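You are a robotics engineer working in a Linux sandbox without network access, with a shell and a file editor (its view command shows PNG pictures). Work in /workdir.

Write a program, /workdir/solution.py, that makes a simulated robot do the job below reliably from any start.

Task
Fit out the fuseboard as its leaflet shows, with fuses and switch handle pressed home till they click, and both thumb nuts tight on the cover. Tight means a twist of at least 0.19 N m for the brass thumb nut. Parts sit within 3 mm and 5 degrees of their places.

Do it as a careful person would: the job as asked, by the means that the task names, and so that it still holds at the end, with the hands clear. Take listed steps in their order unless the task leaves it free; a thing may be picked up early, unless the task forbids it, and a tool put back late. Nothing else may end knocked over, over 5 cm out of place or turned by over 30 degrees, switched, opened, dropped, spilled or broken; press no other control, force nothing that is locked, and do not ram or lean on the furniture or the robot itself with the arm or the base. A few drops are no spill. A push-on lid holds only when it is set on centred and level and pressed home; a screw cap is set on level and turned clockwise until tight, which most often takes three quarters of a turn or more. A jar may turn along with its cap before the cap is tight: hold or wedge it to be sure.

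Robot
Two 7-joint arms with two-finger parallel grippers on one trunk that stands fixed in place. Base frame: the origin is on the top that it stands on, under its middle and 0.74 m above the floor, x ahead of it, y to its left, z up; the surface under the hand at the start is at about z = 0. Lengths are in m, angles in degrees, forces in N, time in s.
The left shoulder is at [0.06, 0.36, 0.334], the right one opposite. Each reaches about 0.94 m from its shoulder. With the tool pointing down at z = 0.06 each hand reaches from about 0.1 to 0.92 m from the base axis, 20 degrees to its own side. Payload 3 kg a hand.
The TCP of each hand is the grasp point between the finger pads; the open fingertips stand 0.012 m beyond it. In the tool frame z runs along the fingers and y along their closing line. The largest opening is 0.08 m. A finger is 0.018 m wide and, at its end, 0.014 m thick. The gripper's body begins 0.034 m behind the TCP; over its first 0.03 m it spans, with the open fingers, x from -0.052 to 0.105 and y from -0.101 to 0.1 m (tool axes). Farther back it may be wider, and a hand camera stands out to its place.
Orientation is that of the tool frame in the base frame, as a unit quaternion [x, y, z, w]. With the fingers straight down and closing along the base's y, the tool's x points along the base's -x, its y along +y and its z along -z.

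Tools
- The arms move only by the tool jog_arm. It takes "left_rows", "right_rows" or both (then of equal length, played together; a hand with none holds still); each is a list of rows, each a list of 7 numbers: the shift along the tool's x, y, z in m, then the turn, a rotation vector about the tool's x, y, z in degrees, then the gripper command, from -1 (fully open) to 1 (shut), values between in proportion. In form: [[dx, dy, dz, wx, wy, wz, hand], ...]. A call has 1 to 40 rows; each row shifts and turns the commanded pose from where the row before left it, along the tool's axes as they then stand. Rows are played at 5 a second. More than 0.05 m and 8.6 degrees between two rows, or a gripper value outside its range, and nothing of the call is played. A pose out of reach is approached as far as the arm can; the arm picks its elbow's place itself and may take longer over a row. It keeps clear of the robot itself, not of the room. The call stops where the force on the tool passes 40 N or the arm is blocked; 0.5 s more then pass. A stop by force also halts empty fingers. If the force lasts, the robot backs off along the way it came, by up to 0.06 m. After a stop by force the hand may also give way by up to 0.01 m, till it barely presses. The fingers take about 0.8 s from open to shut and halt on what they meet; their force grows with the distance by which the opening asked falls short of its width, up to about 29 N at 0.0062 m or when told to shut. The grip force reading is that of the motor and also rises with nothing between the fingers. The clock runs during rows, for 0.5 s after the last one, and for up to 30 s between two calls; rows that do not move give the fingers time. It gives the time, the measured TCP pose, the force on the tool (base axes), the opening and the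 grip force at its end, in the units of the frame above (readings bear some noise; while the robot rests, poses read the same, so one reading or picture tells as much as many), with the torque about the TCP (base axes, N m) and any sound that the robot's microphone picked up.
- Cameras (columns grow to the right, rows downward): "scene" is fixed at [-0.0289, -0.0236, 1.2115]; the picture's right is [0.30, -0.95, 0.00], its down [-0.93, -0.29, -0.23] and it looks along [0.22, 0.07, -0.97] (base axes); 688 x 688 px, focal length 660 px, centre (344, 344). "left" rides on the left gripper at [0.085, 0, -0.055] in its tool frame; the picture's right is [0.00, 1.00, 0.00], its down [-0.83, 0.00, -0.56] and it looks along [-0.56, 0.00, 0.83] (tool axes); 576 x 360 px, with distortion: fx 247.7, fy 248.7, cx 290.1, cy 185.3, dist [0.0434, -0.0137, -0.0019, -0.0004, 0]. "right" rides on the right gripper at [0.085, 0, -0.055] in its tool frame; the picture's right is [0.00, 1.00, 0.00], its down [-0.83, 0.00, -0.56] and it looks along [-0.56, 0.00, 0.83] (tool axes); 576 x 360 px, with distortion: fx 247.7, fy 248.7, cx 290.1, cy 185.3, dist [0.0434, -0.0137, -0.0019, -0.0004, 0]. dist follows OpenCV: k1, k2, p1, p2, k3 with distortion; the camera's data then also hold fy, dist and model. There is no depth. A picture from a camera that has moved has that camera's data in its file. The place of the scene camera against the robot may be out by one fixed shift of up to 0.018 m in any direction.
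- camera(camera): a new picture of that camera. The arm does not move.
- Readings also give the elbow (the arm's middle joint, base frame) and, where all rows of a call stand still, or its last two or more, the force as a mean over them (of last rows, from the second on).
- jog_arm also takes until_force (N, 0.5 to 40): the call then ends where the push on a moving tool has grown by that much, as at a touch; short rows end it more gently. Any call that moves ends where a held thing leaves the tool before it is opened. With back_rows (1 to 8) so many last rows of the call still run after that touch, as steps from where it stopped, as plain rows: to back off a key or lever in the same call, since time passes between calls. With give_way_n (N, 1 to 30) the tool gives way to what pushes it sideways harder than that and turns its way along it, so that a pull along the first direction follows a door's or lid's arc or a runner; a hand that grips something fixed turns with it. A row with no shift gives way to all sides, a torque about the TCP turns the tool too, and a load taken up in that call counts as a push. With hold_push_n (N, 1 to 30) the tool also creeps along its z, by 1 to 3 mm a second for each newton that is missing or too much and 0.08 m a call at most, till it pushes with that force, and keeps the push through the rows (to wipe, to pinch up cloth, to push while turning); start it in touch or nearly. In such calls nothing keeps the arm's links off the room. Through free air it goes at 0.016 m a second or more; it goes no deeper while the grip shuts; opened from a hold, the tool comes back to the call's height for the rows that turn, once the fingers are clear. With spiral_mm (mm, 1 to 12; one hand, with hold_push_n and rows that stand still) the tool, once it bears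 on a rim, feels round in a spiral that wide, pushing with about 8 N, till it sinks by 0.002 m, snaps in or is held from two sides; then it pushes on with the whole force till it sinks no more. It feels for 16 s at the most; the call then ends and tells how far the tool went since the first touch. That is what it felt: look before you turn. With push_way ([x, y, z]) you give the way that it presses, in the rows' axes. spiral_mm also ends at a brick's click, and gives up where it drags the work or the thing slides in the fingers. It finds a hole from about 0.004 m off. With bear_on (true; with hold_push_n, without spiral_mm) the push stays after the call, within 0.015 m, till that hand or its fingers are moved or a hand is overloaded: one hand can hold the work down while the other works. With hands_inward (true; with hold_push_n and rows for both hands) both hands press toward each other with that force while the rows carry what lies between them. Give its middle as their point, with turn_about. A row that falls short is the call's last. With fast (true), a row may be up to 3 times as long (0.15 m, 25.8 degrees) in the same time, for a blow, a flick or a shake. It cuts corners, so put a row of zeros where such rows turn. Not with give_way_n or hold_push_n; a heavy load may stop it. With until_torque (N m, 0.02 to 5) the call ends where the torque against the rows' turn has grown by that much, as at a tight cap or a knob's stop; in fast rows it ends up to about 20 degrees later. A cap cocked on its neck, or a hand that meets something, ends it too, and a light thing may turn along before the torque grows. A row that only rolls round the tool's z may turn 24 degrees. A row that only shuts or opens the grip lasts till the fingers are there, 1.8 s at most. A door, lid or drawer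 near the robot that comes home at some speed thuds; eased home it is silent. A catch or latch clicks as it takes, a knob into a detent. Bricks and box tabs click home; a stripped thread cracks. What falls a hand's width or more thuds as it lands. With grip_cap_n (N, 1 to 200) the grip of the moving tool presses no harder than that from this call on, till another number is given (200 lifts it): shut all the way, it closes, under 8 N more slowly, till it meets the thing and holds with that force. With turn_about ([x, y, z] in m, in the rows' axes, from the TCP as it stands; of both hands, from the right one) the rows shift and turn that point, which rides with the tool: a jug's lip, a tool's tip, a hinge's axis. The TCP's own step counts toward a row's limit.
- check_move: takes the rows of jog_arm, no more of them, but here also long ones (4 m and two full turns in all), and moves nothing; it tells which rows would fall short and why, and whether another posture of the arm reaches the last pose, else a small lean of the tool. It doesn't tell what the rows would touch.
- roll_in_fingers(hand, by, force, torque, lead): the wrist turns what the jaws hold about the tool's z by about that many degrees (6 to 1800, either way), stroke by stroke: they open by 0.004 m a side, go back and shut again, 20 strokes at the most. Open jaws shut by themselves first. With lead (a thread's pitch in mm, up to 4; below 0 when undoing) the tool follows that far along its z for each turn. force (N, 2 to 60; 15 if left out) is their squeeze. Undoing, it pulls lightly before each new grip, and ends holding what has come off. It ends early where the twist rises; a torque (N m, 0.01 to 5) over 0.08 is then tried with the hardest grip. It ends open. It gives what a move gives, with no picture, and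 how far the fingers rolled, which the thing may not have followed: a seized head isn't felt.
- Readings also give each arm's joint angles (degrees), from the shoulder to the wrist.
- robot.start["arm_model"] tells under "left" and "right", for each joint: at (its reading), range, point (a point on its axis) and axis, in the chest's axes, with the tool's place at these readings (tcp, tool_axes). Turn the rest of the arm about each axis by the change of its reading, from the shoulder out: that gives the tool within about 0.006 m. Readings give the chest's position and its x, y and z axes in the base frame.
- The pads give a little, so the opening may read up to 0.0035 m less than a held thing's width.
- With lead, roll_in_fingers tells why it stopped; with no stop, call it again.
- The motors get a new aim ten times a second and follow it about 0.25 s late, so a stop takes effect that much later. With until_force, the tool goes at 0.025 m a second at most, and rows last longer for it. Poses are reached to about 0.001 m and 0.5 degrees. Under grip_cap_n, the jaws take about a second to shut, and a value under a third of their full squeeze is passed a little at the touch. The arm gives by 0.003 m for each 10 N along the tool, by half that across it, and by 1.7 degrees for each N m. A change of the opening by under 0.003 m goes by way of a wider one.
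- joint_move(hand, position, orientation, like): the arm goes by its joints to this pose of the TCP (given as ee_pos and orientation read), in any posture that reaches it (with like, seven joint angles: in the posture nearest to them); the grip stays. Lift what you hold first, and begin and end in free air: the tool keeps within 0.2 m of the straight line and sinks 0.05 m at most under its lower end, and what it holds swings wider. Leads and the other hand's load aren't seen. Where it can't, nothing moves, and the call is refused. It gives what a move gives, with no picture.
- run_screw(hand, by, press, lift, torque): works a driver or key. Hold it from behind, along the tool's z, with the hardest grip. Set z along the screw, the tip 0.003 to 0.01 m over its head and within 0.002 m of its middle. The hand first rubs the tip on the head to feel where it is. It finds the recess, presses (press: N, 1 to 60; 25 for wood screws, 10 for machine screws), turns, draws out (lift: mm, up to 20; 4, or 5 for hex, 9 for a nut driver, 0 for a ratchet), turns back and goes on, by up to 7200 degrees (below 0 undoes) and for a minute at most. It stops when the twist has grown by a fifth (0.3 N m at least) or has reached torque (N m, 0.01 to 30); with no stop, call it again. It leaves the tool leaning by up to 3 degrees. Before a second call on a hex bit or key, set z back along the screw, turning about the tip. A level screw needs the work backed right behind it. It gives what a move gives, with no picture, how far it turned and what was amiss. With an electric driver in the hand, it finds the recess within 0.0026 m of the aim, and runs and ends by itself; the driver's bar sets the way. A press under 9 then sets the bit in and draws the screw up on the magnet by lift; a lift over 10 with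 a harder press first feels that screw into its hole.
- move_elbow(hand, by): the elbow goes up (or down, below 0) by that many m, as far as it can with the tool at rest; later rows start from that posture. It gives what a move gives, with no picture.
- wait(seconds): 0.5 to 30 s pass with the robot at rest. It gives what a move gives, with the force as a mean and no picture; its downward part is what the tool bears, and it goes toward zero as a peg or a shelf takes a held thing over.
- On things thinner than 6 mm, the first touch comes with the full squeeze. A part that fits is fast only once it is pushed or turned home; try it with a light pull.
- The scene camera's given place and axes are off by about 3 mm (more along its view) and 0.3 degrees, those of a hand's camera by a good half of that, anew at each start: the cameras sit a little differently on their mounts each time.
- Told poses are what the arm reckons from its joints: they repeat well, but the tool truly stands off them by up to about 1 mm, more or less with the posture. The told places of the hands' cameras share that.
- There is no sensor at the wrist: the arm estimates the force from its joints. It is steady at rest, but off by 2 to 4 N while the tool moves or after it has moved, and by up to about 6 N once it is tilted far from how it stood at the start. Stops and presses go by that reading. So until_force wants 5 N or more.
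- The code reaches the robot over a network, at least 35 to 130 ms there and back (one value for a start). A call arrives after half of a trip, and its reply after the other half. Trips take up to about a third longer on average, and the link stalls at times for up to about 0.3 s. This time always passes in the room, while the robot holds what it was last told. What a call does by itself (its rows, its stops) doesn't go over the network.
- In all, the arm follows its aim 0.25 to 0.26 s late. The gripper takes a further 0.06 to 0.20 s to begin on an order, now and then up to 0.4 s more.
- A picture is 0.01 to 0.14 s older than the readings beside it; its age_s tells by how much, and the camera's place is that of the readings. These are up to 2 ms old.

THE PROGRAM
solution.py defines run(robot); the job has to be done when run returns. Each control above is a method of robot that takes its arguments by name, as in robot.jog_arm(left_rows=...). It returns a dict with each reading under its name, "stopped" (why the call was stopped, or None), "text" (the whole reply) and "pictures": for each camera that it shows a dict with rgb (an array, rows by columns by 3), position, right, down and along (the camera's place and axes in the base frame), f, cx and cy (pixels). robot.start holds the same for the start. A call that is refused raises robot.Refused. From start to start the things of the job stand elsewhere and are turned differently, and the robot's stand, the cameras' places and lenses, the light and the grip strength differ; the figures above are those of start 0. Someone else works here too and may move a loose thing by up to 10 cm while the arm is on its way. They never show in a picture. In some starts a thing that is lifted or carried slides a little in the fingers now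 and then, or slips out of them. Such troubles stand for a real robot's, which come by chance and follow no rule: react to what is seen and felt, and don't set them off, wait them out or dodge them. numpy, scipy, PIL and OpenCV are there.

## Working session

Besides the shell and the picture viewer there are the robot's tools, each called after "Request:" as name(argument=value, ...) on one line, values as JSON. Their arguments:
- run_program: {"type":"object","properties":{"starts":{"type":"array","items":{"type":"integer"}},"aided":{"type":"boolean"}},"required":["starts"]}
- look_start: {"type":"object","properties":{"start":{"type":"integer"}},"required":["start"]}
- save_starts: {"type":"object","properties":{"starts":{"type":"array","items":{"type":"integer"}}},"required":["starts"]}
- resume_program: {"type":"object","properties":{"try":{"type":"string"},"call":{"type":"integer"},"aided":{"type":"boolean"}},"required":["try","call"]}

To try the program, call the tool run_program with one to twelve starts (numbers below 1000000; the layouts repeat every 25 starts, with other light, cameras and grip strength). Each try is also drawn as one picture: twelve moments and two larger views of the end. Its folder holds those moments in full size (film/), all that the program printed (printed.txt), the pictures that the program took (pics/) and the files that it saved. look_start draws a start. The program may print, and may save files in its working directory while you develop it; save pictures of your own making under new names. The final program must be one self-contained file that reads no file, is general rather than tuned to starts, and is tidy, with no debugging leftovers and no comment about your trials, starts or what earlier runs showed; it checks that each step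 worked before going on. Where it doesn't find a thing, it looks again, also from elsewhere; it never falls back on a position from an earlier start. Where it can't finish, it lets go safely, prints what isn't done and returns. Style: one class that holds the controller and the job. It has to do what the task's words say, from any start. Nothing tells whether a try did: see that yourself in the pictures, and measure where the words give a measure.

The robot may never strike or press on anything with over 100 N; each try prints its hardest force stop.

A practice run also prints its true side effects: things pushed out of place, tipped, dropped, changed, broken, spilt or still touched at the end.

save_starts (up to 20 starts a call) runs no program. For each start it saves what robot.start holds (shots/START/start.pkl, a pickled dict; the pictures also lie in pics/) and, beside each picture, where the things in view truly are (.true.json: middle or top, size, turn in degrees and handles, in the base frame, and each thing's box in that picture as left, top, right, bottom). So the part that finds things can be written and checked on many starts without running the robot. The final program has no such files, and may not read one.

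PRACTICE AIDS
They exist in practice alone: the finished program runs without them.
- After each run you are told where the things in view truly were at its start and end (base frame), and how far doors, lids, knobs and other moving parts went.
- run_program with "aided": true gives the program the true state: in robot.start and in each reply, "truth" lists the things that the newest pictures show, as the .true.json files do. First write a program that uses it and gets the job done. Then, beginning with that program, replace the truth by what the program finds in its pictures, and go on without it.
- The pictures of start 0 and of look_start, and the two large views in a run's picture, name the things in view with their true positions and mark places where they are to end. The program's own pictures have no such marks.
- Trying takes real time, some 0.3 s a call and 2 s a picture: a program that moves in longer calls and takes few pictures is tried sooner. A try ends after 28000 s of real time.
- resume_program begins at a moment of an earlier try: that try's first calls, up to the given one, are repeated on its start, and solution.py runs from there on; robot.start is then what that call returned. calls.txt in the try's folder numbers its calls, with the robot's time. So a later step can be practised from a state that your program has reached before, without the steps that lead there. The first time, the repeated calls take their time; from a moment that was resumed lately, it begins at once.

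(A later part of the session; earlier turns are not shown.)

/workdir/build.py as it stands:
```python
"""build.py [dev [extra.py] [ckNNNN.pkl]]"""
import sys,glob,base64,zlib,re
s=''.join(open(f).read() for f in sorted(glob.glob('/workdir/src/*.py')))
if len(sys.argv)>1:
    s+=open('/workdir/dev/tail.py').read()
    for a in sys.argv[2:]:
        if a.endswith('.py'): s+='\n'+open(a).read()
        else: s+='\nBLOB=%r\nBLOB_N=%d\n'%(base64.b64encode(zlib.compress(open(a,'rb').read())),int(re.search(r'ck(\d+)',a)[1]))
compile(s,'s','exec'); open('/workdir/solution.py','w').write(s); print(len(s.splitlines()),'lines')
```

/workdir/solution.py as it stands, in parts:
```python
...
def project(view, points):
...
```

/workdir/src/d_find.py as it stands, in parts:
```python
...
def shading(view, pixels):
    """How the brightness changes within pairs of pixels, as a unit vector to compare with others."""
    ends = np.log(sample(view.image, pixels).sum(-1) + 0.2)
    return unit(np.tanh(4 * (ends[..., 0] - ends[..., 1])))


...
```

```bash
cd /workdir && sed -n 830,1240p solution.py
```

```text
            fitted = fit_edges(views, shape, rolled, [5] * 6, screens, (5, 4, 3, 2, 2))
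            found.append((agreement(views, cover, fitted, screens)[0], fitted))
    best = max(found, key=lambda entry: entry[0])[1]
    for rest, about in product(shape.rests, (0, 180)):
        pose = shift(*centre_of(cover, best)[:2]) @ turn("z", heading(best) + about)
        pose = settle(views, cover, pose @ shift(*-centre_of(cover, rest)[:2]) @ rest, screens)[1]
        found.append((1.15 * agreement(views, cover, pose, screens)[0], pose))
    cover.score, pose = max(found, key=lambda entry: entry[0])
    cover.pose = pose if cover.score > FAINT_MATCH else None


def read_label(views, board):
    """The colour that the board's label gives for each way; None while a dot has not been in sight."""
    order = []
    for dot in apply(board.pose, DOTS * MM):
        showing = [view for view in views if in_sight(view, dot[None], boxes_of([board]))[0]]
        if not showing:
            return None
        view = min(showing, key=lambda view: np.linalg.norm(view.told[:3, 3] - dot))
        pixels = project(view, dot + rim(1.5, 1.5, 1.5, 0))
        hue, saturation, _ = cv2.cvtColor(sample(view.image, pixels).mean(0)[None, None], cv2.COLOR_RGB2HSV)[0, 0]
        order.append("white" if saturation < 0.25 else min(
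            ("red", "yellow", "green", "blue"), key=lambda paint: abs((PAINTS[paint][0] - hue + 180) % 360 - 180)))
    return order


def shading(view, pixels):
    """How the brightness changes within pairs of pixels, as a unit vector to compare with others."""
    ends = np.log(sample(view.image, pixels).sum(-1) + 0.2)
    return unit(np.tanh(4 * (ends[..., 0] - ends[..., 1])))


def surface_of(view, shape, pose):
    """Pairs of neighbouring points on the faces that a thing shows, and the shading that it has there."""
    eye, pixels = camera_pose(view)[:3, 3], project(view, apply(pose, shape.corners))
    low, high = np.maximum(pixels.min(0), 0), np.minimum(pixels.max(0), view.extent)
    grid = np.mgrid[low[0]:high[0]:2, low[1]:high[1]:2].transpose(1, 2, 0)
    rays = np.column_stack([cv2.undistortPoints(grid.reshape(-1, 1, 2), view.lens, view.bend)[:, 0],
                            np.ones(grid.size // 2)]) @ camera_pose(view)[:3, :3].T
    depths = np.minimum(crossings(eye, eye + rays, moved(pose, shape.boxes[shape.coloured])).min(0), 1)
    points = eye + rays * depths[:, None]
    shown = ((depths < 1) & in_sight(view, points)).reshape(grid.shape[:2])
    index = np.where(cv2.erode(shown.astype(np.uint8), np.ones((5, 5))), np.arange(shown.size).reshape(shown.shape), -1)
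    pairs = np.hstack([[index[1:].ravel(), index[:-1].ravel()], [index[:, 1:].ravel(), index[:, :-1].ravel()]]).T
    points = points[pairs[pairs.min(1) >= 0]]
    return SimpleNamespace(points=apply(inverse(pose), points), shading=shading(view, project(view, points)))


def fit_hold(view, shape, hold):
    """Where a thing sits in the fingers, given about where, and how it is turned."""
    return inverse(view.tool) @ fit_edges([view], shape, view.tool @ hold, [1, 0.5, 1, 0.02, 0.02, 0.02], NOTHING,
                                          (4, 3, 2, 2), view.tool[:3, :3])


def slide_in_fingers(view, thing):
    """How a held thing has slid and swung since its surface was noted, and how well that explains the picture."""
    swings = [0, *np.outer([2, 4, 7, 11, 16, 24], [1, -1]).ravel()]
    x, z, swing = np.array(list(product(range(-12, 13), range(-8, 17), swings))).T
    tool, slides = view.tool, shift(x * MM, 0, z * MM) @ turn("y", swing)
    edges = outline(view, thing.shape, tool @ thing.hold, NOTHING)
    pixels = project(view, apply(tool @ slides @ inverse(tool), edges.points))
    inner, outer = (sample(view.image, pixels + side * edges.normals) for side in (-1.5, 1.5))
    contrast = ((inner - outer) ** 2).sum(-1) * ((pixels > 0) & (pixels < view.extent)).all(-1)
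    scores = np.average(contrast / (contrast + 0.15 ** 2), 1, edges.lengths * (1 + edges.bounds))
    scores += 0.04 * (swing == 0) + 0.04 * (abs(x) + abs(z) + abs(swing) == 0) - 0.003 * np.hypot(x, z)
    likely = np.argsort(-scores - (swing == 0) * (np.hypot(x, z) < 1.5))[:250]
    points = apply(tool @ slides[likely] @ thing.hold, thing.surface.points.reshape(-1, 3))
    alike = shading(view, project(view, points).reshape(len(likely), len(thing.surface.points), 2, 2)) @ thing.surface.shading
    best = (scores[likely] + alike).argmax()
    return slides[likely[best]], alike[best]


# ---------------------------------------------------------------- grasps

def crowding(gaps):
    """The cost of a hand that comes so near to something."""
    return np.where(gaps < 2.4 * MM, np.inf, 2 * np.maximum(1 - gaps / (8 * MM), 0) ** 2)


def grasps_on(shape, pose, pitch, makeshift):
    """For each line along which the fingers can close on a thing: tool poses, their costs and the thing's width.

    Makeshift grasps use the spare grips too, and may close askew, so that the thing turns into line with the
    fingers: span is the opening that clears it before that, and holds say where it is in the fingers afterwards.
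    """
    is_round, own = shape.spin == 0, moved(pose, shape.walls)
    for grip in shape.grips:
        block, (half_x, half_y, half_z) = pose @ grip.pose, grip.half
        closing, width = block[:3, 1], 2 * half_y * MM
        if abs(closing[2]) > (0.14 if is_round else 0.3) or grip.spare and not makeshift:
            continue
        down = unit(closing[2] * closing - [0, 0, 1])
        tool = frame(np.column_stack([np.cross(closing, down), closing, down]), block[:3, 3]) @ turn("y", pitch)
        across, along = np.mgrid[-9:10:1.5, -18:4:1.5].reshape(2, -1) * MM
        tools = tool @ shift(across, 0, along)
        x, z = np.mgrid[-1:1:21j, -1:1:13j].reshape(2, -1) * [[4 if is_round else min(half_x, 20) - 1], [half_z - 0.5]]
        face = apply(inverse(tools) @ block, np.column_stack([x, 0 * x, z]) * MM) / MM
        touched = (abs(face[..., 0]) <= 9) & (abs(face[..., 2] - 3) <= 9)
        area = touched.mean(1) * np.ptp(z) * (20 if is_round else np.ptp(x))
        off_centre = touched @ x / np.maximum(touched.sum(1), 1)
        costs = 2 * (1 - np.minimum(area, 220) / 220) + (off_centre / 5) ** 2 + (across / (15 * MM)) ** 2 + grip.spare
        hand = hand_boxes(width)
        costs += crowding(np.minimum(clearance(moved(tools, hand[4:]), own),
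                                     clearance(moved(tools, hand[:4]), own[grip.jutting]) + 1.5 * MM))
        usable = (area > 60) & np.isfinite(costs)
        tools, costs = tools[usable], costs[usable]
        for skew in (0, 12, -12, 24, -24, 36, -36) if makeshift and not is_round else (0,):
            radians = np.radians(abs(skew))
            span = width / np.cos(radians) + np.tan(radians) * (0.018 + 0.0003 * abs(pitch))
            if usable.any() and span < 0.07:
                turned = frame(turn("z", skew)[:3, :3] @ tools[:, :3, :3], tools[:, :3, 3])
                tight = clearance(moved(turned, hand_boxes(span + 0.005)), own) < 1 * MM if skew else False
                yield SimpleNamespace(tools=turned, holds=inverse(tools) @ pose, width=width, span=span,
                                      costs=np.where(tight, np.inf, costs + (skew != 0) + abs(skew) / 20))


# ---------------------------------------------------------------- the job

# The steps in the leaflet's order: the kind of part, and where along the board it goes (mm).
STEPS = {**{f"the {kind} of way {way}": (kind, x) for kind in ("shield", "carrier") for way, x in enumerate(WAYS, 1)},
         "the switch handle": ("handle", 130.0), "the cover": ("cover", np.mean(STUDS)),
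         "the first thumb nut": ("nut", STUDS[0]), "the second thumb nut": ("nut", STUDS[1])}
# Shields and carriers have the colours that the board's label gives for their ways.
OWN_PAINTS = {"handle": "orange", "cover": "brown", "nut": "brass"}
# Where each part's foot sits on the board, how far above that it may first touch (mm), and whether it clicks.
SEATS = {"shield": (58.5, 13, False), "carrier": (63.7, 11, True), "handle": (70.5, 10.5, True),
         "cover": (58.5, 61, False), "nut": (114.3, 5, False)}
# Spots on the left half of the table to look down on, and for each new search a set of its own.
SURVEYS = [[(0.14, 0.66), (0.38, 0.52), (0.44, 0.2), (0.2, 0.08)],
           [(0.0, 0.62), (0.35, 0.76), (0.58, 0.55), (0.33, 0.34), (0.55, 0.12), (0.1, 0.12), (0.3, 0.0)]]
# Till the table has been surveyed, the arms keep above all that may stand on it and off the wall behind it.
UNSEEN = np.array([box((-100, 900), (-1200, 1200), (0, 270)), box((770, 1500), (-1500, 1500), (0, 1500))])
HOVER_HEIGHT = 0.185
# How far the arm gives under each newton when it presses down.
GIVE = 0.45 * MM
PITCHES = sorted({0.0, *np.outer([1, -1], [10, 20, 28, 33, 40, 48, 52, 56]).ravel()}, key=abs)
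# Turning a nut: the height of the TCP, the opening between strokes, the squeeze (N), the degrees that run it
# down to the cover, and the twist to be felt at the end (N m).
NUT_GRIP, NUT_OPENING, NUT_SQUEEZE, NUT_TURNS, NUT_TWIST = 0.1245, 0.034, 32, 2150, 0.21


def seat_for(kind, x):
    return shift(x * MM, 0, SEATS[kind][0] * MM)


def lift_for(thing):
    """How far a part is lifted straight up: clear of the board's pins, should it have come to lie on them."""
    return max(40, SEATS[thing.kind][1] + 8) * MM


class Fitter:
    """Drives the two arms and does the job."""

    def __init__(self, robot):
        self.robot, self.readings, self.clicked = robot, robot.start, False
        chest = np.array(robot.start["chest position"])
        self.arms = {hand: arm_chain(robot.start["arm_model"][hand], chest) for hand in HANDS}
        self.mounts = {hand: SimpleNamespace(shifts=[], error=np.eye(4), table=np.full(3, 135.0)) for hand in HANDS}
        self.aims = {hand: self.tool(hand) for hand in HANDS}
        self.openings = dict.fromkeys(HANDS, 0.08)
        self.loads, self.failures = dict.fromkeys(HANDS), dict.fromkeys(HANDS, 0)
        self.parked = {hand: self.parking(hand) for hand in HANDS}
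        self.things, self.to_do, self.colours, self.unseen, self.table = [], dict(STEPS), {}, UNSEEN, None
        self.failed, self.memo, self.least_board_match = [], {}, FAINT_MATCH
        self.board, self.cover = self.add("board"), self.add("cover", OWN_PAINTS["cover"])
        self.add("rest")
        self.add("leaflet")

    def add(self, kind, paint=None):
        self.things.append(SimpleNamespace(kind=kind, paint=paint, shape=SHAPES[kind], pose=None, seat=None,
                                           hold=None, gripped=0.0, surface=None, last=None, score=0.0, turned=0))
        return self.things[-1]

    def paint_for(self, kind, x):
        return OWN_PAINTS.get(kind) or self.colours[x]

    def lose(self, thing, near):
        thing.pose, thing.seat, thing.hold, thing.last, thing.turned = None, None, None, near, 0

    def known(self, *left_out):
        return [thing for thing in self.things if thing.pose is not None and not any(thing is o for o in left_out)]

    # ---- the robot's state

    def note(self, reply):
        """Keeps a reply's readings, and whether a part has clicked home and not popped out again since."""
        self.readings = reply
        for sound in str(reply.get("heard")).replace(",", " ").split():
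            self.clicked = {"snap": True, "pop": False}.get(sound, self.clicked)
        return not reply["stopped"]

    def tool(self, hand):
        rotation = Rotation.from_quat(self.readings[hand + "_orientation"]).as_matrix()
        return frame(rotation, self.readings[hand + "_ee_pos"])

    def posture(self, hand):
        return np.radians(self.readings[hand + "_joint angles"])

    def width(self, hand):
        return self.readings[hand + "_width"]

    def holding(self, hand):
        return self.loads[hand] is not None and self.width(hand) > min(0.006, self.loads[hand].gripped / 2)

    def load_boxes(self, hand):
        load = self.loads[hand]
        return NOTHING if load is None else moved(load.hold, load.shape.boxes)

    def arm_boxes(self, hand, posture):
        arm = self.arms[hand]
        return np.concatenate([link_boxes(arm, posture[None])[0],
                               moved(tool_poses(arm, posture[None])[0], hand_boxes(self.width(hand)))])

    def body_boxes(self):
        return np.concatenate([MAST] + [arm.base for arm in self.arms.values()])

    # ---- short moves

    def command(self, hand):
        return float(np.clip(1 - self.openings[hand] / 0.04, -1, 1))

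    def jog(self, hand, rows, end, **options):
        """Plays rows that should bring the tool to an end pose; False where it was stopped or fell short."""
        arrived = all(self.note(self.robot.jog_arm(**{hand + "_rows": rows[first:first + 40]}, **options))
                      for first in range(0, len(rows), 40))
        give = 0.005 + 0.0006 * np.linalg.norm(self.readings[hand + "_wrist_force"])
        arrived = arrived and apart(self.tool(hand), end) < give and angle(self.tool(hand), end) < 6
        self.aims[hand] = end if arrived else self.tool(hand)
        return arrived

    def glide(self, hand, *poses, step=0.03, **options):
        """Moves the tool through the poses in straight lines."""
        return self.jog(hand, *jog_rows([self.aims[hand], *poses], step, self.command(hand)), **options)

    def roll(self, hand, opening, middle, degrees):
        """Sets the fingers, then turns the tool about its own axis till it stands so far clockwise of a middle pose."""
        self.openings[hand], by = opening, degrees - heading(inverse(middle) @ self.aims[hand])
        count = int(abs(by) / 24) + 1
        steps = [0] + [round(by / count, 1)] * count + [0, 0]
        rows = [[0] * 5 + [step, self.command(hand)] for step in steps]
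        return self.jog(hand, rows, self.aims[hand] @ turn("z", sum(steps)))

    def grip(self, hand, opening):
        self.openings[hand] = min(opening, 0.08)
        self.note(self.robot.jog_arm(**{hand + "_rows": [[0] * 6 + [self.command(hand)]]}))

    def in_reach(self, hand, poses):
        rows, _ = jog_rows([self.aims[hand], *poses], 0.03, self.command(hand))
        return "every row is in reach" in self.robot.check_move(**{hand + "_rows": rows[:40]})["text"]

    # ---- long moves

    def obstacles(self, hand, *left_out, other_parked=True):
        other = HANDS[hand == "left"]
        other_arm = self.arm_boxes(other, self.parked[other] if other_parked else self.posture(other))
        return np.concatenate([boxes_of(self.known(*left_out)), self.unseen, TABLE, grown(MAST, 3 * MM),
                               grown(other_arm, KEEP_OFF / 2), grown(self.arms[other].base, KEEP_OFF)])

    def room(self, hand, postures, opening, load, obstacles):
        """How far the arm, the hand and its load stay from everything, for each posture."""
        arm, gripper = self.arms[hand], hand_boxes(opening)
        tools, links = tool_poses(arm, postures), link_boxes(arm, postures)[:, 3:]
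        gaps = [clearance(moved(tools, gripper), obstacles), clearance(links, obstacles) - 5 * MM,
                own_clearance(arm, postures, gripper)]
        if len(load):
            bare = np.concatenate([grown(obstacles, -KEEP_OFF / 2), self.body_boxes(), arm.links[:1]])
            gaps.append(clearance(moved(tools, load), bare))
        return np.min(gaps, axis=0)

    def postures_for(self, hand, pose, opening, load, obstacles, margin):
        """The clear postures that reach a pose, the easiest first."""
        arm = self.arms[hand]
        if np.linalg.norm(pose[:3, 3] - arm.point[1]) > 0.95:
            return []
        postures, reached = solve_postures(arm, pose, seed_postures(arm, pose))
        postures = postures[reached & (self.room(hand, postures, opening, load, obstacles) > margin)]
        return list(postures[np.argsort(awkwardness(arm, postures))])

    def rest_posture(self, hand, toward, roll=REST_POSTURE[6]):
        x, y = np.array(toward[:2]) - self.arms[hand].point[0, :2]
        return np.array([np.arctan2(y, x) * self.arms[hand].axis[0, 2], *REST_POSTURE[1:6], roll])

    def parking(self, hand, point=None):
        """A posture out to the arm's side; given a point, the shoulder is turned and leant out of its way too."""
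        posture = self.rest_posture(hand, (0.12, 2 * self.arms[hand].point[0, 1]))
        if point is not None:
            toward = self.rest_posture(hand, point)[0] - posture[0]
            swing = (toward + np.pi / 2) % np.pi - np.pi / 2
            tilt = -0.2 * np.sign(np.cos(toward - swing))
            shoulder = np.clip(posture[0] + swing, -2.7, 2.7)
            posture[:6] = shoulder, tilt, posture[0] - shoulder, 2.15 - tilt * np.cos(swing), 0, 1.55
        return posture

    def detours(self, hand, start, goal):
        """Lists of postures to pass through on the way from one posture to another, the most direct first."""
        arm, ends = self.arms[hand], np.array([start, goal])
        tools = tool_poses(arm, ends)
        a, b = (self.rest_posture(hand, tool[:3, 3], end[6]) for tool, end in zip(tools, ends))
        ahead = self.rest_posture(hand, (1, arm.point[0, 1]), ends[:, 6].mean())
        middles = [[], [ends.sum(0) / 3 + (a + b) / 6], [(a + b) / 2], [a], [b], [a, b], [ahead], [a, ahead, b]]
        yield from middles
        for height in (0.12, 0.25):
            up, over = solve_postures(arm, raised(tools, height), ends)[0]
            for middle in middles:
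                yield from ([up, *middle], [*middle, over], [up, *middle, over])
        for scatter in np.random.default_rng(0).normal(0, 0.5, (20, 7)):
            for end, rest in ((start, a), (goal, b)):
                aside = np.clip((end + rest) / 2 + scatter, *(arm.limits + [0.2, -0.2]).T)
                yield [aside, a, b] if end is start else [a, b, aside]

    def route(self, hand, goal):
        """Postures between which the arm can go straight, by its joints, to the goal; None if there are none."""
        start, legs = self.posture(hand), {}
        setting = self.width(hand), self.load_boxes(hand), self.obstacles(hand, other_parked=False)

        def is_clear(p, q, margin):
            if (*p, *q) not in legs:
                legs[(*p, *q)] = self.room(hand, np.linspace(p, q, 32), *setting)
            gaps = legs[(*p, *q)]
            first, last = gaps[0] if p is start else np.inf, gaps[-1] if q is goal else np.inf
            return gaps.min() > min(margin, first - 2 * MM, max(last - 2 * MM, 0))

        for margin in (0.018, 0.008):
            for vias in self.detours(hand, start, goal):
                path = [start, *vias, goal]
                if all(is_clear(p, q, margin) for p, q in zip(path, path[1:])):
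                    return path
        return None

    def swing_to(self, hand, posture, tool):
        """Goes by the joints; gives whether the arm got there, or None where the robot refuses."""
        try:
            arrived = self.note(self.robot.joint_move(
                hand=hand, position=tool[:3, 3].tolist(), like=np.degrees(posture).tolist(),
                orientation=Rotation.from_matrix(tool[:3, :3]).as_quat().tolist()))
        except self.robot.Refused:
            return None
        self.aims[hand] = tool if arrived else self.tool(hand)
        return arrived

    def travel(self, hand, goal):
        """Takes the arm to a posture; False where it found no way, was stopped or lost its load.

        Near the other arm the robot refuses joint moves sooner than rows, so short stretches there are jogged.
        """
        if self.tool(hand)[2, 3] < HOVER_HEIGHT - 0.02:
            self.glide(hand, raised(self.aims[hand], HOVER_HEIGHT - self.aims[hand][2, 3]), until_force=15)
        path = self.route(hand, goal)
        if path is None:
            return False
        legs = [(start, end) for start, end in zip(path, path[1:]) if abs(end - start).max() > 0.01]
        while legs:
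            start, end = legs.pop(0)
            tools = tool_poses(self.arms[hand], np.linspace(start, end, 21))
            points = tools[:, :3, 3]
            swerve = np.linalg.norm(points - np.linspace(points[0], points[-1], 21), axis=1).max()
            straight = swerve < 0.16 and points[:, 2].min() > points[[0, -1], 2].min() - 0.04
            arrived = self.swing_to(hand, end, tools[-1]) if straight else None
            if arrived is None and abs(end - start).max() > 0.35:
                legs[:0] = [(start, (start + end) / 2), ((start + end) / 2, end)]
            elif arrived is None:
                arrived = self.in_reach(hand, tools[10::10]) and self.glide(hand, *tools[10::10])
            if arrived is not None and not arrived:
                return False
        return True

    def is_parked(self, hand):
        return abs(self.posture(hand) - self.parked[hand])[:6].max() < 0.25

    def park(self, hand):
        return self.is_parked(hand) or self.travel(hand, self.parked[hand])

    def make_way_for(self, hand):
        other = HANDS[hand == "left"]
        if not (self.park(other) or self.park(hand) and self.park(other)):
            raise RuntimeError(f"the {other} arm can't get out of the way")

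    # ---- looking

    def view_from(self, hand, picture):
        other = HANDS[hand == "left"]
        screens = [moved(self.tool(hand), hand_boxes(self.width(hand))[:4]), self.body_boxes(),
                   self.arm_boxes(hand, self.posture(hand))[:5], self.arm_boxes(other, self.posture(other))]
        return make_view(picture, self.tool(hand), self.mounts[hand], np.concatenate(screens))

    def look(self, hand):
        return self.view_from(hand, self.robot.camera(camera=hand)["pictures"][hand])

    def look_from(self, hand, poses):
        """A list with the view from the first of these tool poses that the hand gets to, or an empty one."""
        self.make_way_for(hand)
        setting = self.width(hand), self.load_boxes(hand), self.obstacles(hand)
        for pose in poses:
            for posture in self.postures_for(hand, pose, *setting, 0.012)[:1]:
                if self.travel(hand, posture):
                    return [self.look(hand)]
        return []

    def look_down(self, hand, spot, distance, swing=0.0):
        x, y = np.array(spot[:2]) - self.arms[hand].point[0, :2]
        facing = np.degrees(np.arctan2(y, x)) + swing
        return self.look_from(hand, [aim_camera((*spot[:2], 0), distance + farther, facing, pitch)
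                                     for farther, pitch in ((0, 34), (0, 50), (0.08, 34), (0, 15), (0.1, 0))])

    def look_round(self, spots, swing=0.0):
        views = []
        for hand, side in zip(HANDS, (1, -1)):
            self.grip(hand, 0.0)
            for x, y in spots:
                views += self.look_down(hand, (x, y * side), 0.42, swing * side)
            views += self.look_from(hand, [aim_camera((0.68, 0.1 * side, 0.1), 0.52, -15 * side, -10)])
```

```bash
cd /workdir && export OMP_NUM_THREADS=1 OPENBLAS_NUM_THREADS=1 && python - <<'EOF'
import re
p='src/d_find.py'
s=open(p).read()
a='''    alike = shading(view, project(view, points).reshape(len(likely), len(thing.surface.points), 2, 2)) @ thing.surface.shading
'''
b='''    pairs = project(view, points).reshape(len(likely), len(thing.surface.points), 2, 2)
    alike = shading(view, pairs) @ thing.surface.shading
'''
assert a in s
open(p,'w').write(s.replace(a,b))
EOF
python build.py && awk 'length>120' solution.py | wc -l; sed -n 1241,1600p solution.py
```

```text
1915 lines
0
            views += self.look_from(hand, [aim_camera((0.68, 0.1 * side, 0.1), 0.52, -15 * side, -10)])
        return views

    def look_from_all_sides(self, hand, spot):
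        """Slanted views of a spot, by the other hand too where this one can't get round it."""
        views = []
        for hand in (hand, HANDS[hand == "left"]):
            if len(views) < 3:
                self.grip(hand, 0.0)
                for yaw in range(0, 360, 90):
                    views += self.look_from(hand, [aim_camera((*spot[:2], 0.03), 0.37, yaw + aside, pitch)
                                                   for pitch in (5, 18) for aside in (0, 25, -25)])
        return views

    def look_at_board(self, hand):
        views = []
        for yaw in heading(self.board.pose) + np.array([0, 180]):
            views += self.look_from(hand, [aim_camera(centre_of(self.board), distance, yaw + aside, pitch) for
                                           aside in (0, 45, -45) for distance, pitch in ((0.24, 0), (0.3, 30))])
        return views

    def move_board(self, pose):
        """Takes over a measured pose of the board, as far as it can have moved on the table."""
        self.board.pose = shift(*pose[:2, 3]) @ turn("z", heading(pose))
        for thing in self.things:
            if thing.seat is not None:
                thing.pose = self.board.pose @ thing.seat

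    def find_large(self, views, thing):
        """Finds the board, the cover, the rest or the leaflet in pictures taken from high up."""
        score, pose = sweep(views, thing.kind)
        if score > LEAST_SWEEP[thing.kind]:
            thing.pose = fit_edges(views, thing.shape, pose, [10, 10, 0.01, 0.01, 0.01, 4], NOTHING, (6, 5, 4, 3, 2))
            if thing is self.board:
                self.move_board(thing.pose)

    def calibrate(self, views):
        """Fits the cameras' mounts together with the board and the small parts."""
        things = [thing for thing in self.known() if thing is self.board or thing.kind not in PATCHES]
        bodies = [(thing.shape, thing.pose, [5, 5, 0.01, 0.01, 0.01, 4], boxes_of(self.known(thing, self.cover)))
                  for thing in things]
        for thing, pose in zip(things, fit_together(views, bodies, (5, 4, 3, 3, 2, 2), [1.5, 1.5, 2.5, 0.3, 0.3, 0.3])):
            thing.pose = pose

    def observe(self, views):
        """Checks the loose things that these pictures show against them, and looks for those that are missing."""
        eyes, doubtful, faint = np.array([view.told[:3, 3] for view in views]), [], []
        for thing in self.known():
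            if thing.paint and thing.seat is None:
                screens, before = boxes_of(self.known(thing, self.cover)), thing.pose
                near = np.linalg.norm(eyes - centre_of(thing), axis=1).min() < (0.33 if len(views) == 1 else 0.7)
                if near and agreement(views, thing, thing.pose, screens)[1] > (0.15 if thing is self.cover else 0.5):
                    thing.score, thing.pose = settle(views, thing, thing.pose, screens)
                    if thing.score < (COVER_MATCH if thing is self.cover else SURE_MATCH):
                        doubtful.append((thing.score, thing, thing.pose))
                        faint += [(thing, before)] if thing.score > FAINT_MATCH else []
                        self.lose(thing, centre_of(thing, before))
        missing = [thing for thing in self.things if thing.pose is None and thing.hold is None]
        find_parts(views, [thing for thing in missing if thing.kind not in PATCHES], self.known(), doubtful)
        for thing, before in faint:
            if thing.pose is None and clearance(moved(before, thing.shape.boxes), boxes_of(self.known())) > -8 * MM:
                thing.pose = before
        for thing in missing:
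            if thing.kind in PATCHES and len(views) > 1:
                self.find_large(views, thing)

    def survey(self):
        """Finds everything, calibrates the cameras and reads the ways' colours off the board's label."""
        views = [self.view_from(hand, self.robot.start["pictures"][hand]) for hand in HANDS]
        for spots in SURVEYS:
            views += self.look_round(spots)
            self.observe(views)
            if len(self.known()) == len(self.things):
                break
        if self.board.pose is None:
            raise RuntimeError("the fuseboard is nowhere to be seen")
        self.unseen = UNSEEN.copy()
        self.unseen[0, :4] = raised(UNSEEN[0, :4], -0.2)
        self.calibrate(views)
        for hand in HANDS[::-1]:
            views += self.look_at_board(hand)
        self.calibrate(views)
        order = read_label(views, self.board)
        if order is None:
            raise RuntimeError("the fuseboard's label can't be read")
        self.colours = dict(zip(WAYS, order))
        for kind, x in STEPS.values():
            if kind != "cover":
                self.add(kind, self.paint_for(kind, x))
        self.observe(views)
        if any(thing.pose is None for thing in self.things):
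            views += self.look_round(SURVEYS[1], 40)
            self.observe(views)
        self.calibrate(views)
        self.fence_in()

    def fence_in(self):
        """Takes the table to reach as far as the things on it, with the wall behind and other tables beside it."""
        corners = np.vstack([apply(thing.pose, thing.shape.corners)[:, :2] for thing in self.known()])
        (_, right), (far, left) = corners.min(0) / MM, corners.max(0) / MM
        self.table = ConvexHull(corners)
        self.unseen = np.array([box((max(far + 40, 760), 1500), (-1500, 1500), (0, 1500)),
                                box((550, 1500), (left + 150, 1500), (0, 280)),
                                box((550, 1500), (-1500, right - 150), (0, 280))])

    def search(self, wanted):
        """Looks for lost things round the places where they were last, then everywhere till a wanted one is found."""
        for thing in self.things:
            if thing.pose is None and thing.last is not None:
                hand = HANDS[int(thing.last[1] < 0)]
                self.grip(hand, 0.0)
                if thing is self.cover:
                    seat = self.board.pose @ seat_for(*STEPS["the cover"])
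                    find_cover(self.look_from_all_sides(hand, thing.last), thing, [seat, raised(seat, 0.012)],
                               self.known())
                else:
                    views = [view for swing in (-50, 50) for view in self.look_down(hand, thing.last, 0.38, swing)]
                    self.observe(views or [self.look(hand)])
                thing.last = None
        for spots, swing in zip(SURVEYS * 2, (0, 0, 60, -60)):
            if any(thing.pose is not None for thing in wanted):
                return
            self.observe(self.look_round(spots, swing))
        if all(thing.pose is None for thing in wanted):
            raise RuntimeError(f"no {wanted[0].paint} {wanted[0].kind} is to be seen")

    # ---- planning

    def hovers(self, low, height):
        """Poses at this height above a low one: straight back or up, else away from the nearer base and tilted."""
        outward = min(((low[:3, 3] - arm.point[0]) * [1, 1, 0] for arm in self.arms.values()), key=np.linalg.norm)
        backward = np.array([0, 0, 1]) - low[:3, 2]
        yield shift(*backward / backward[2] * height) @ low
        yield raised(low, height)
        for aside, (out, tilt) in product((0, 50, -50), ((0.06, 0), (0.12, 0), (0.04, 20), (0.1, 30))):
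            way = turn("z", aside)[:3, :3] @ unit(outward)
            tilted = Rotation.from_rotvec(np.cross([0, 0, 1], way) * np.radians(tilt)).as_matrix()
            yield frame(tilted @ low[:3, :3], low[:3, 3] + way * out + [0, 0, height])

    def descent(self, hand, pose, rise, opening, load, obstacles):
        """A way down to a tool pose, straight for the last rise: the hover above it, and what it all costs."""
        if any(hand == other and apart(pose, missed) < 0.02 and angle(pose, missed) < 7
               for other, missed in self.failed):
            return None
        arm, low = self.arms[hand], raised(pose, rise)
        hanging = (pose[2, 3] - moved(pose, load)[:, 2, 3] + load[:, 4, 2]).max(initial=0.012)
        height = max(HOVER_HEIGHT, 0.14 + hanging, low[2, 3] + 0.03) - low[2, 3]

        def follow(posture, start, end, carried):
            postures, reached = solve_postures(arm, between(start, end, np.linspace(0, 1, 7)),
                                               np.tile(posture, (7, 1)), 20)
            smooth = reached.all() and abs(np.diff(postures, axis=0)).max() < 0.4
            gaps = self.room(hand, postures, opening, carried, obstacles) if smooth else np.zeros(1)
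            return postures, gaps

        for posture in self.postures_for(hand, pose, opening, NOTHING, obstacles, 2 * MM)[:2]:
            lower, gaps = follow(posture, pose, low, NOTHING)
            for style, hover in enumerate(self.hovers(low, height) if gaps.min() > 2 * MM else ()):
                upper, gaps = follow(lower[-1], low, hover, load)
                if gaps.min() > 2 * MM and gaps[-1] > 0.012:
                    cost = 0.5 * awkwardness(arm, np.vstack([lower, upper])).max() + 0.1 * min(style, 4)
                    return SimpleNamespace(pose=pose, low=low, hover=hover, cost=cost, posture=upper[-1],
                                           lowest=lower[0])
        return None

    def remembered(self, key, pose, work_out):
        """Saves working out the same thing twice within one round of planning."""
        key = (key, *pose[:3].round(4).ravel())
        if key not in self.memo:
            self.memo[key] = work_out()
        return self.memo[key]

    def free_grasps(self, thing, pose, pitch, makeshift, around):
        """The grasps on a thing that leave room for the hand, with the best few tool poses of each."""
        grasps = []
        for grasp in grasps_on(thing.shape, pose, pitch, makeshift):
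            tight, roomy = (crowding(clearance(moved(grasp.tools, hand_boxes(grasp.span + gap)), around, 0.01)) + cost
                            for gap, cost in ((0.005, 0.7), (0.011, 0)))
            costs = grasp.costs + np.minimum(tight, roomy) + abs(pitch) / 20
            few = np.argsort(costs)[:min(40, np.isfinite(costs).sum())]
            if len(few):
                grasp.openings = grasp.span + np.where(tight < roomy, 0.005, 0.011)[few]
                grasp.tools, grasp.holds, grasp.costs = grasp.tools[few], grasp.holds[few], costs[few]
                grasps.append(grasp)
        return grasps

    def plan(self, thing, pose, targets, rise, most_slant, makeshift=False):
        """The cheapest way to take a thing from a pose to one of the targets: hand, grasp and both descents."""
        bases = [grown(arm.base, KEEP_OFF) for arm in self.arms.values()]
        around = np.concatenate([boxes_of(self.known(thing)), TABLE, grown(MAST, 3 * MM), *bases])
        obstacles = {hand: self.obstacles(hand, thing) for hand in HANDS}
        best = hopeless = SimpleNamespace(cost=np.inf)

        def way_down(hand, tool, height, opening, hold):
            load = moved(hold, thing.shape.boxes)
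            return self.remembered((hand, opening), tool, lambda: self.descent(
                hand, tool, height, opening, load, obstacles[hand])) or hopeless

        for pitch in PITCHES:
            if abs(pitch) / 20 + 0.5 > best.cost:
                break
            options = []
            for grasp, target in product(self.remembered((pitch, makeshift, id(thing)), pose, lambda: self.free_grasps(
                    thing, pose, pitch, makeshift, around)), targets):
                places = target @ inverse(grasp.holds)
                slant = 180 - lean(places[0])
                if slant < most_slant and grasp.costs[0] + 0.3 < best.cost:
                    gaps = clearance(moved(places, hand_boxes(grasp.width + 0.011)), around, 0.01)
                    costs = grasp.costs + crowding(gaps) + (slant / 45) ** 2
                    options.append((costs.min(), grasp, costs.argmin(), target))
            for (cost, grasp, k, target), hand in product(sorted(options, key=lambda option: option[0]), HANDS):
                cost += 0.3 * self.is_parked(hand)
                if cost + 0.3 < best.cost:
                    hold = grasp.holds[k]
                    pick = way_down(hand, grasp.tools[k], lift_for(thing), grasp.openings[k], hold)
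                    if cost + pick.cost + 0.15 < best.cost:
                        cost += pick.cost + way_down(hand, target @ inverse(hold), rise, grasp.width + 0.011, hold).cost
                        if cost < best.cost:
                            best = SimpleNamespace(cost=cost, hand=hand, pick=pick, hold=hold, width=grasp.width,
                                                   span=grasp.span, opening=grasp.openings[k], target=target)
        return None if best is hopeless else best

    def targets_at(self, thing, seat):
        """The poses in which a thing fits a seat on the board."""
        spins = [turn("z", spin) for spin in np.arange(0.0, 360, thing.shape.spin or 30)]
        if thing.kind == "shield":
            spins += [spin @ thing.shape.rests[0] @ shift(z=thing.shape.size[2]) @ UPSIDE_DOWN for spin in spins]
        return self.board.pose @ seat @ np.array(spins)

    def plan_to_seat(self, thing, pose, seat, most_slant=30):
        return self.plan(thing, pose, self.targets_at(thing, seat), (SEATS[thing.kind][1] + 8) * MM, most_slant)

    def free_spots(self, thing, near):
        """Places on the table with room round them, the handiest first."""
        spots = np.mgrid[0.1:0.7:0.025, -0.7:0.7:0.025].reshape(2, -1).T
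        spots = spots[(spots @ self.table.equations[:, :2].T + self.table.equations[:, 2]).max(1) < 0]
        around = np.concatenate([boxes_of(self.known(thing)), self.body_boxes()])
        column = np.array([box((0, 0), (0, 0), (10, 30))])
        gaps = clearance(moved(shift(*spots.T), column), around, 0.13) - thing.shape.size[:2].min() / 2
        reach = np.array([np.linalg.norm(spots - arm.point[0, :2], axis=1) for arm in self.arms.values()])
        costs = (-12 * gaps + 6 * np.maximum(0.36 - reach, 0).sum(0) + 2 * np.maximum(reach - 0.65, 0).sum(0)
                 + np.linalg.norm(spots - near[:2], axis=1))
        chosen = []
        for k in np.argsort(costs):
            if gaps[k] > 0.035 and all(np.linalg.norm(spots[k] - spot) > 0.07 for spot in chosen + [near[:2]]):
                chosen.append(spots[k])
        return chosen[:10]

    def targets_on(self, thing, spot, rest):
        """The poses in which a thing can lie at a spot in this way without touching anything."""
        middle = shift(*-centre_of(thing, rest)[:2]) @ rest
        targets = shift(*spot) @ turn("z", np.arange(0.0, 360, 30)) @ middle
        around = np.concatenate([boxes_of(self.known(thing)), self.body_boxes()])
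        return targets[clearance(moved(targets, thing.shape.boxes), around) > 0.015]

    def plan_righting(self, thing, pose, seat, spots):
        """A move to one of the spots that turns a thing upright, ready to be seated, or at least more nearly so."""
        flat = thing.kind == "shield" and lean(pose) > 135
        for rest, spot in product(thing.shape.rests + thing.shape.tilts, spots):
            if lean(rest) < 1 or lean(rest) < lean(pose) - 45 and not flat:
                plan = self.plan(thing, pose, self.targets_on(thing, spot, rest), 0.03, 68, makeshift=lean(pose) > 135)
                if plan and (lean(rest) > 1 or self.plan_to_seat(thing, plan.target, seat)):
                    return plan
        return None

    def plan_shifting(self, thing, pose, seat, spots):
        """A move, by any grasp that will do, to a spot where a thing lies as before but can be got at."""
        rest = shift(z=-apply(pose, thing.shape.corners)[:, 2].min()) @ pose
        for spot in spots:
            targets = list(self.targets_on(thing, spot, rest))
            for _ in range(4):
                plan = self.plan(thing, pose, targets, 0.03, 68, makeshift=True)
                if plan is None:
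                    break
                if self.plan_to_seat(thing, plan.target, seat) or self.plan_righting(thing, plan.target, seat, [spot]):
                    return plan
                targets = [target for target in targets if angle(target, plan.target) > 40]
        return None

    def plan_next_move(self, things, seat, stages=range(4)):
        """A plan for one of the things: straight to the seat if there is a good one, else by way of the table."""
        for stage, thing in product(stages, things):
            for hand, arm in self.arms.items():
                if np.linalg.norm((centre_of(thing) - arm.point[0])[:2]) < 0.28:
                    self.parked[hand] = self.parking(hand, centre_of(thing))
            self.memo.clear()
            if stage in (0, 3):
                plan = self.plan_to_seat(thing, thing.pose, seat, 45 if stage else 30)
            else:
                planner = self.plan_righting if stage == 1 else self.plan_shifting
                plan = planner(thing, thing.pose, seat, self.free_spots(thing, centre_of(thing)))
            if plan:
                plan.thing, plan.direct = thing, stage in (0, 3)
                return plan
        return None

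    def way_to(self, hand, targets, rise):
        """Carries the load to a hover above the handiest of the targets; gives that descent, or None."""
        thing, ways = self.loads[hand], []
        opening, obstacles = self.width(hand) + 0.011, self.obstacles(hand)
        places = targets @ inverse(thing.hold)
        for target, place, cost in zip(targets, places, crowding(
                clearance(moved(places, hand_boxes(opening)), obstacles, 0.01) + 0.5 * MM)):
            way = np.isfinite(cost) and lean(place) > 110 and self.descent(
                hand, place, rise, opening, self.load_boxes(hand), obstacles)
            if way:
                way.target, way.cost = target, way.cost + cost + 0.1 * abs(way.posture - self.posture(hand)).max()
                ways.append(way)
        for way in sorted(ways, key=lambda way: way.cost):
            if self.travel(hand, way.posture) and self.in_reach(hand, [way.low, way.pose]):
                return way
            if not self.holding(hand):
                break
            self.failed.append((hand, way.pose))
        return None

    # ---- handling

    def fetch(self, thing, plan):
        """Picks a thing up; False where it has been moved, is out of reach or isn't in the fingers."""
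        hand, pick, planned = plan.hand, plan.pick, thing.pose
        self.make_way_for(hand)
        self.grip(hand, plan.opening)
        self.failed.append((hand, pick.pose))
        if not (self.travel(hand, pick.posture) and self.in_reach(hand, [pick.low, pick.pose])):
            return False
        for height in (lift_for(thing), 0.0):
            self.observe([self.look(hand)])
            if thing.pose is None or apart(thing.pose, planned) > 0.008 or angle(thing.pose, planned) > 10:
                break
            grasp = thing.pose @ inverse(planned) @ pick.pose
            if clearance(moved(grasp, hand_boxes(plan.opening)), boxes_of(self.known(thing))) < 1 * MM:
                break
            self.glide(hand, raised(grasp, height), **({} if height else {"step": 0.005, "until_force": 9}))
            if apart(self.tool(hand), raised(grasp, height)) > 2.5 * MM:
                break
        else:
            self.grip(hand, 0.0)
            if max(plan.width - 4 * MM, plan.width / 4) < self.width(hand) < plan.width + 2 * MM:
                self.failed.pop()
                self.take_up(hand, thing, grasp @ plan.hold)
                self.glide(hand, raised(grasp, 0.02), step=0.015)
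                self.glide(hand, raised(grasp, lift_for(thing)), pick.hover)
                return self.holding(hand)
            self.grip(hand, plan.opening)
            self.lose(thing, centre_of(thing))
        self.withdraw(hand, pick)
        return False

    def take_up(self, hand, thing, pose):
        """Notes how a thing that the fingers have just closed on sits in them, and how it looks there."""
        view = self.look(hand)
        thing.hold = fit_hold(view, thing.shape, inverse(view.tool) @ pose)
        thing.surface = surface_of(view, thing.shape, view.tool @ thing.hold)
        thing.pose, thing.last, thing.gripped, self.loads[hand] = None, None, self.width(hand), thing

    def withdraw(self, hand, way):
        aim = self.aims[hand]
        self.glide(hand, raised(aim, max(0, way.low[2, 3] - aim[2, 3])), way.hover)
```

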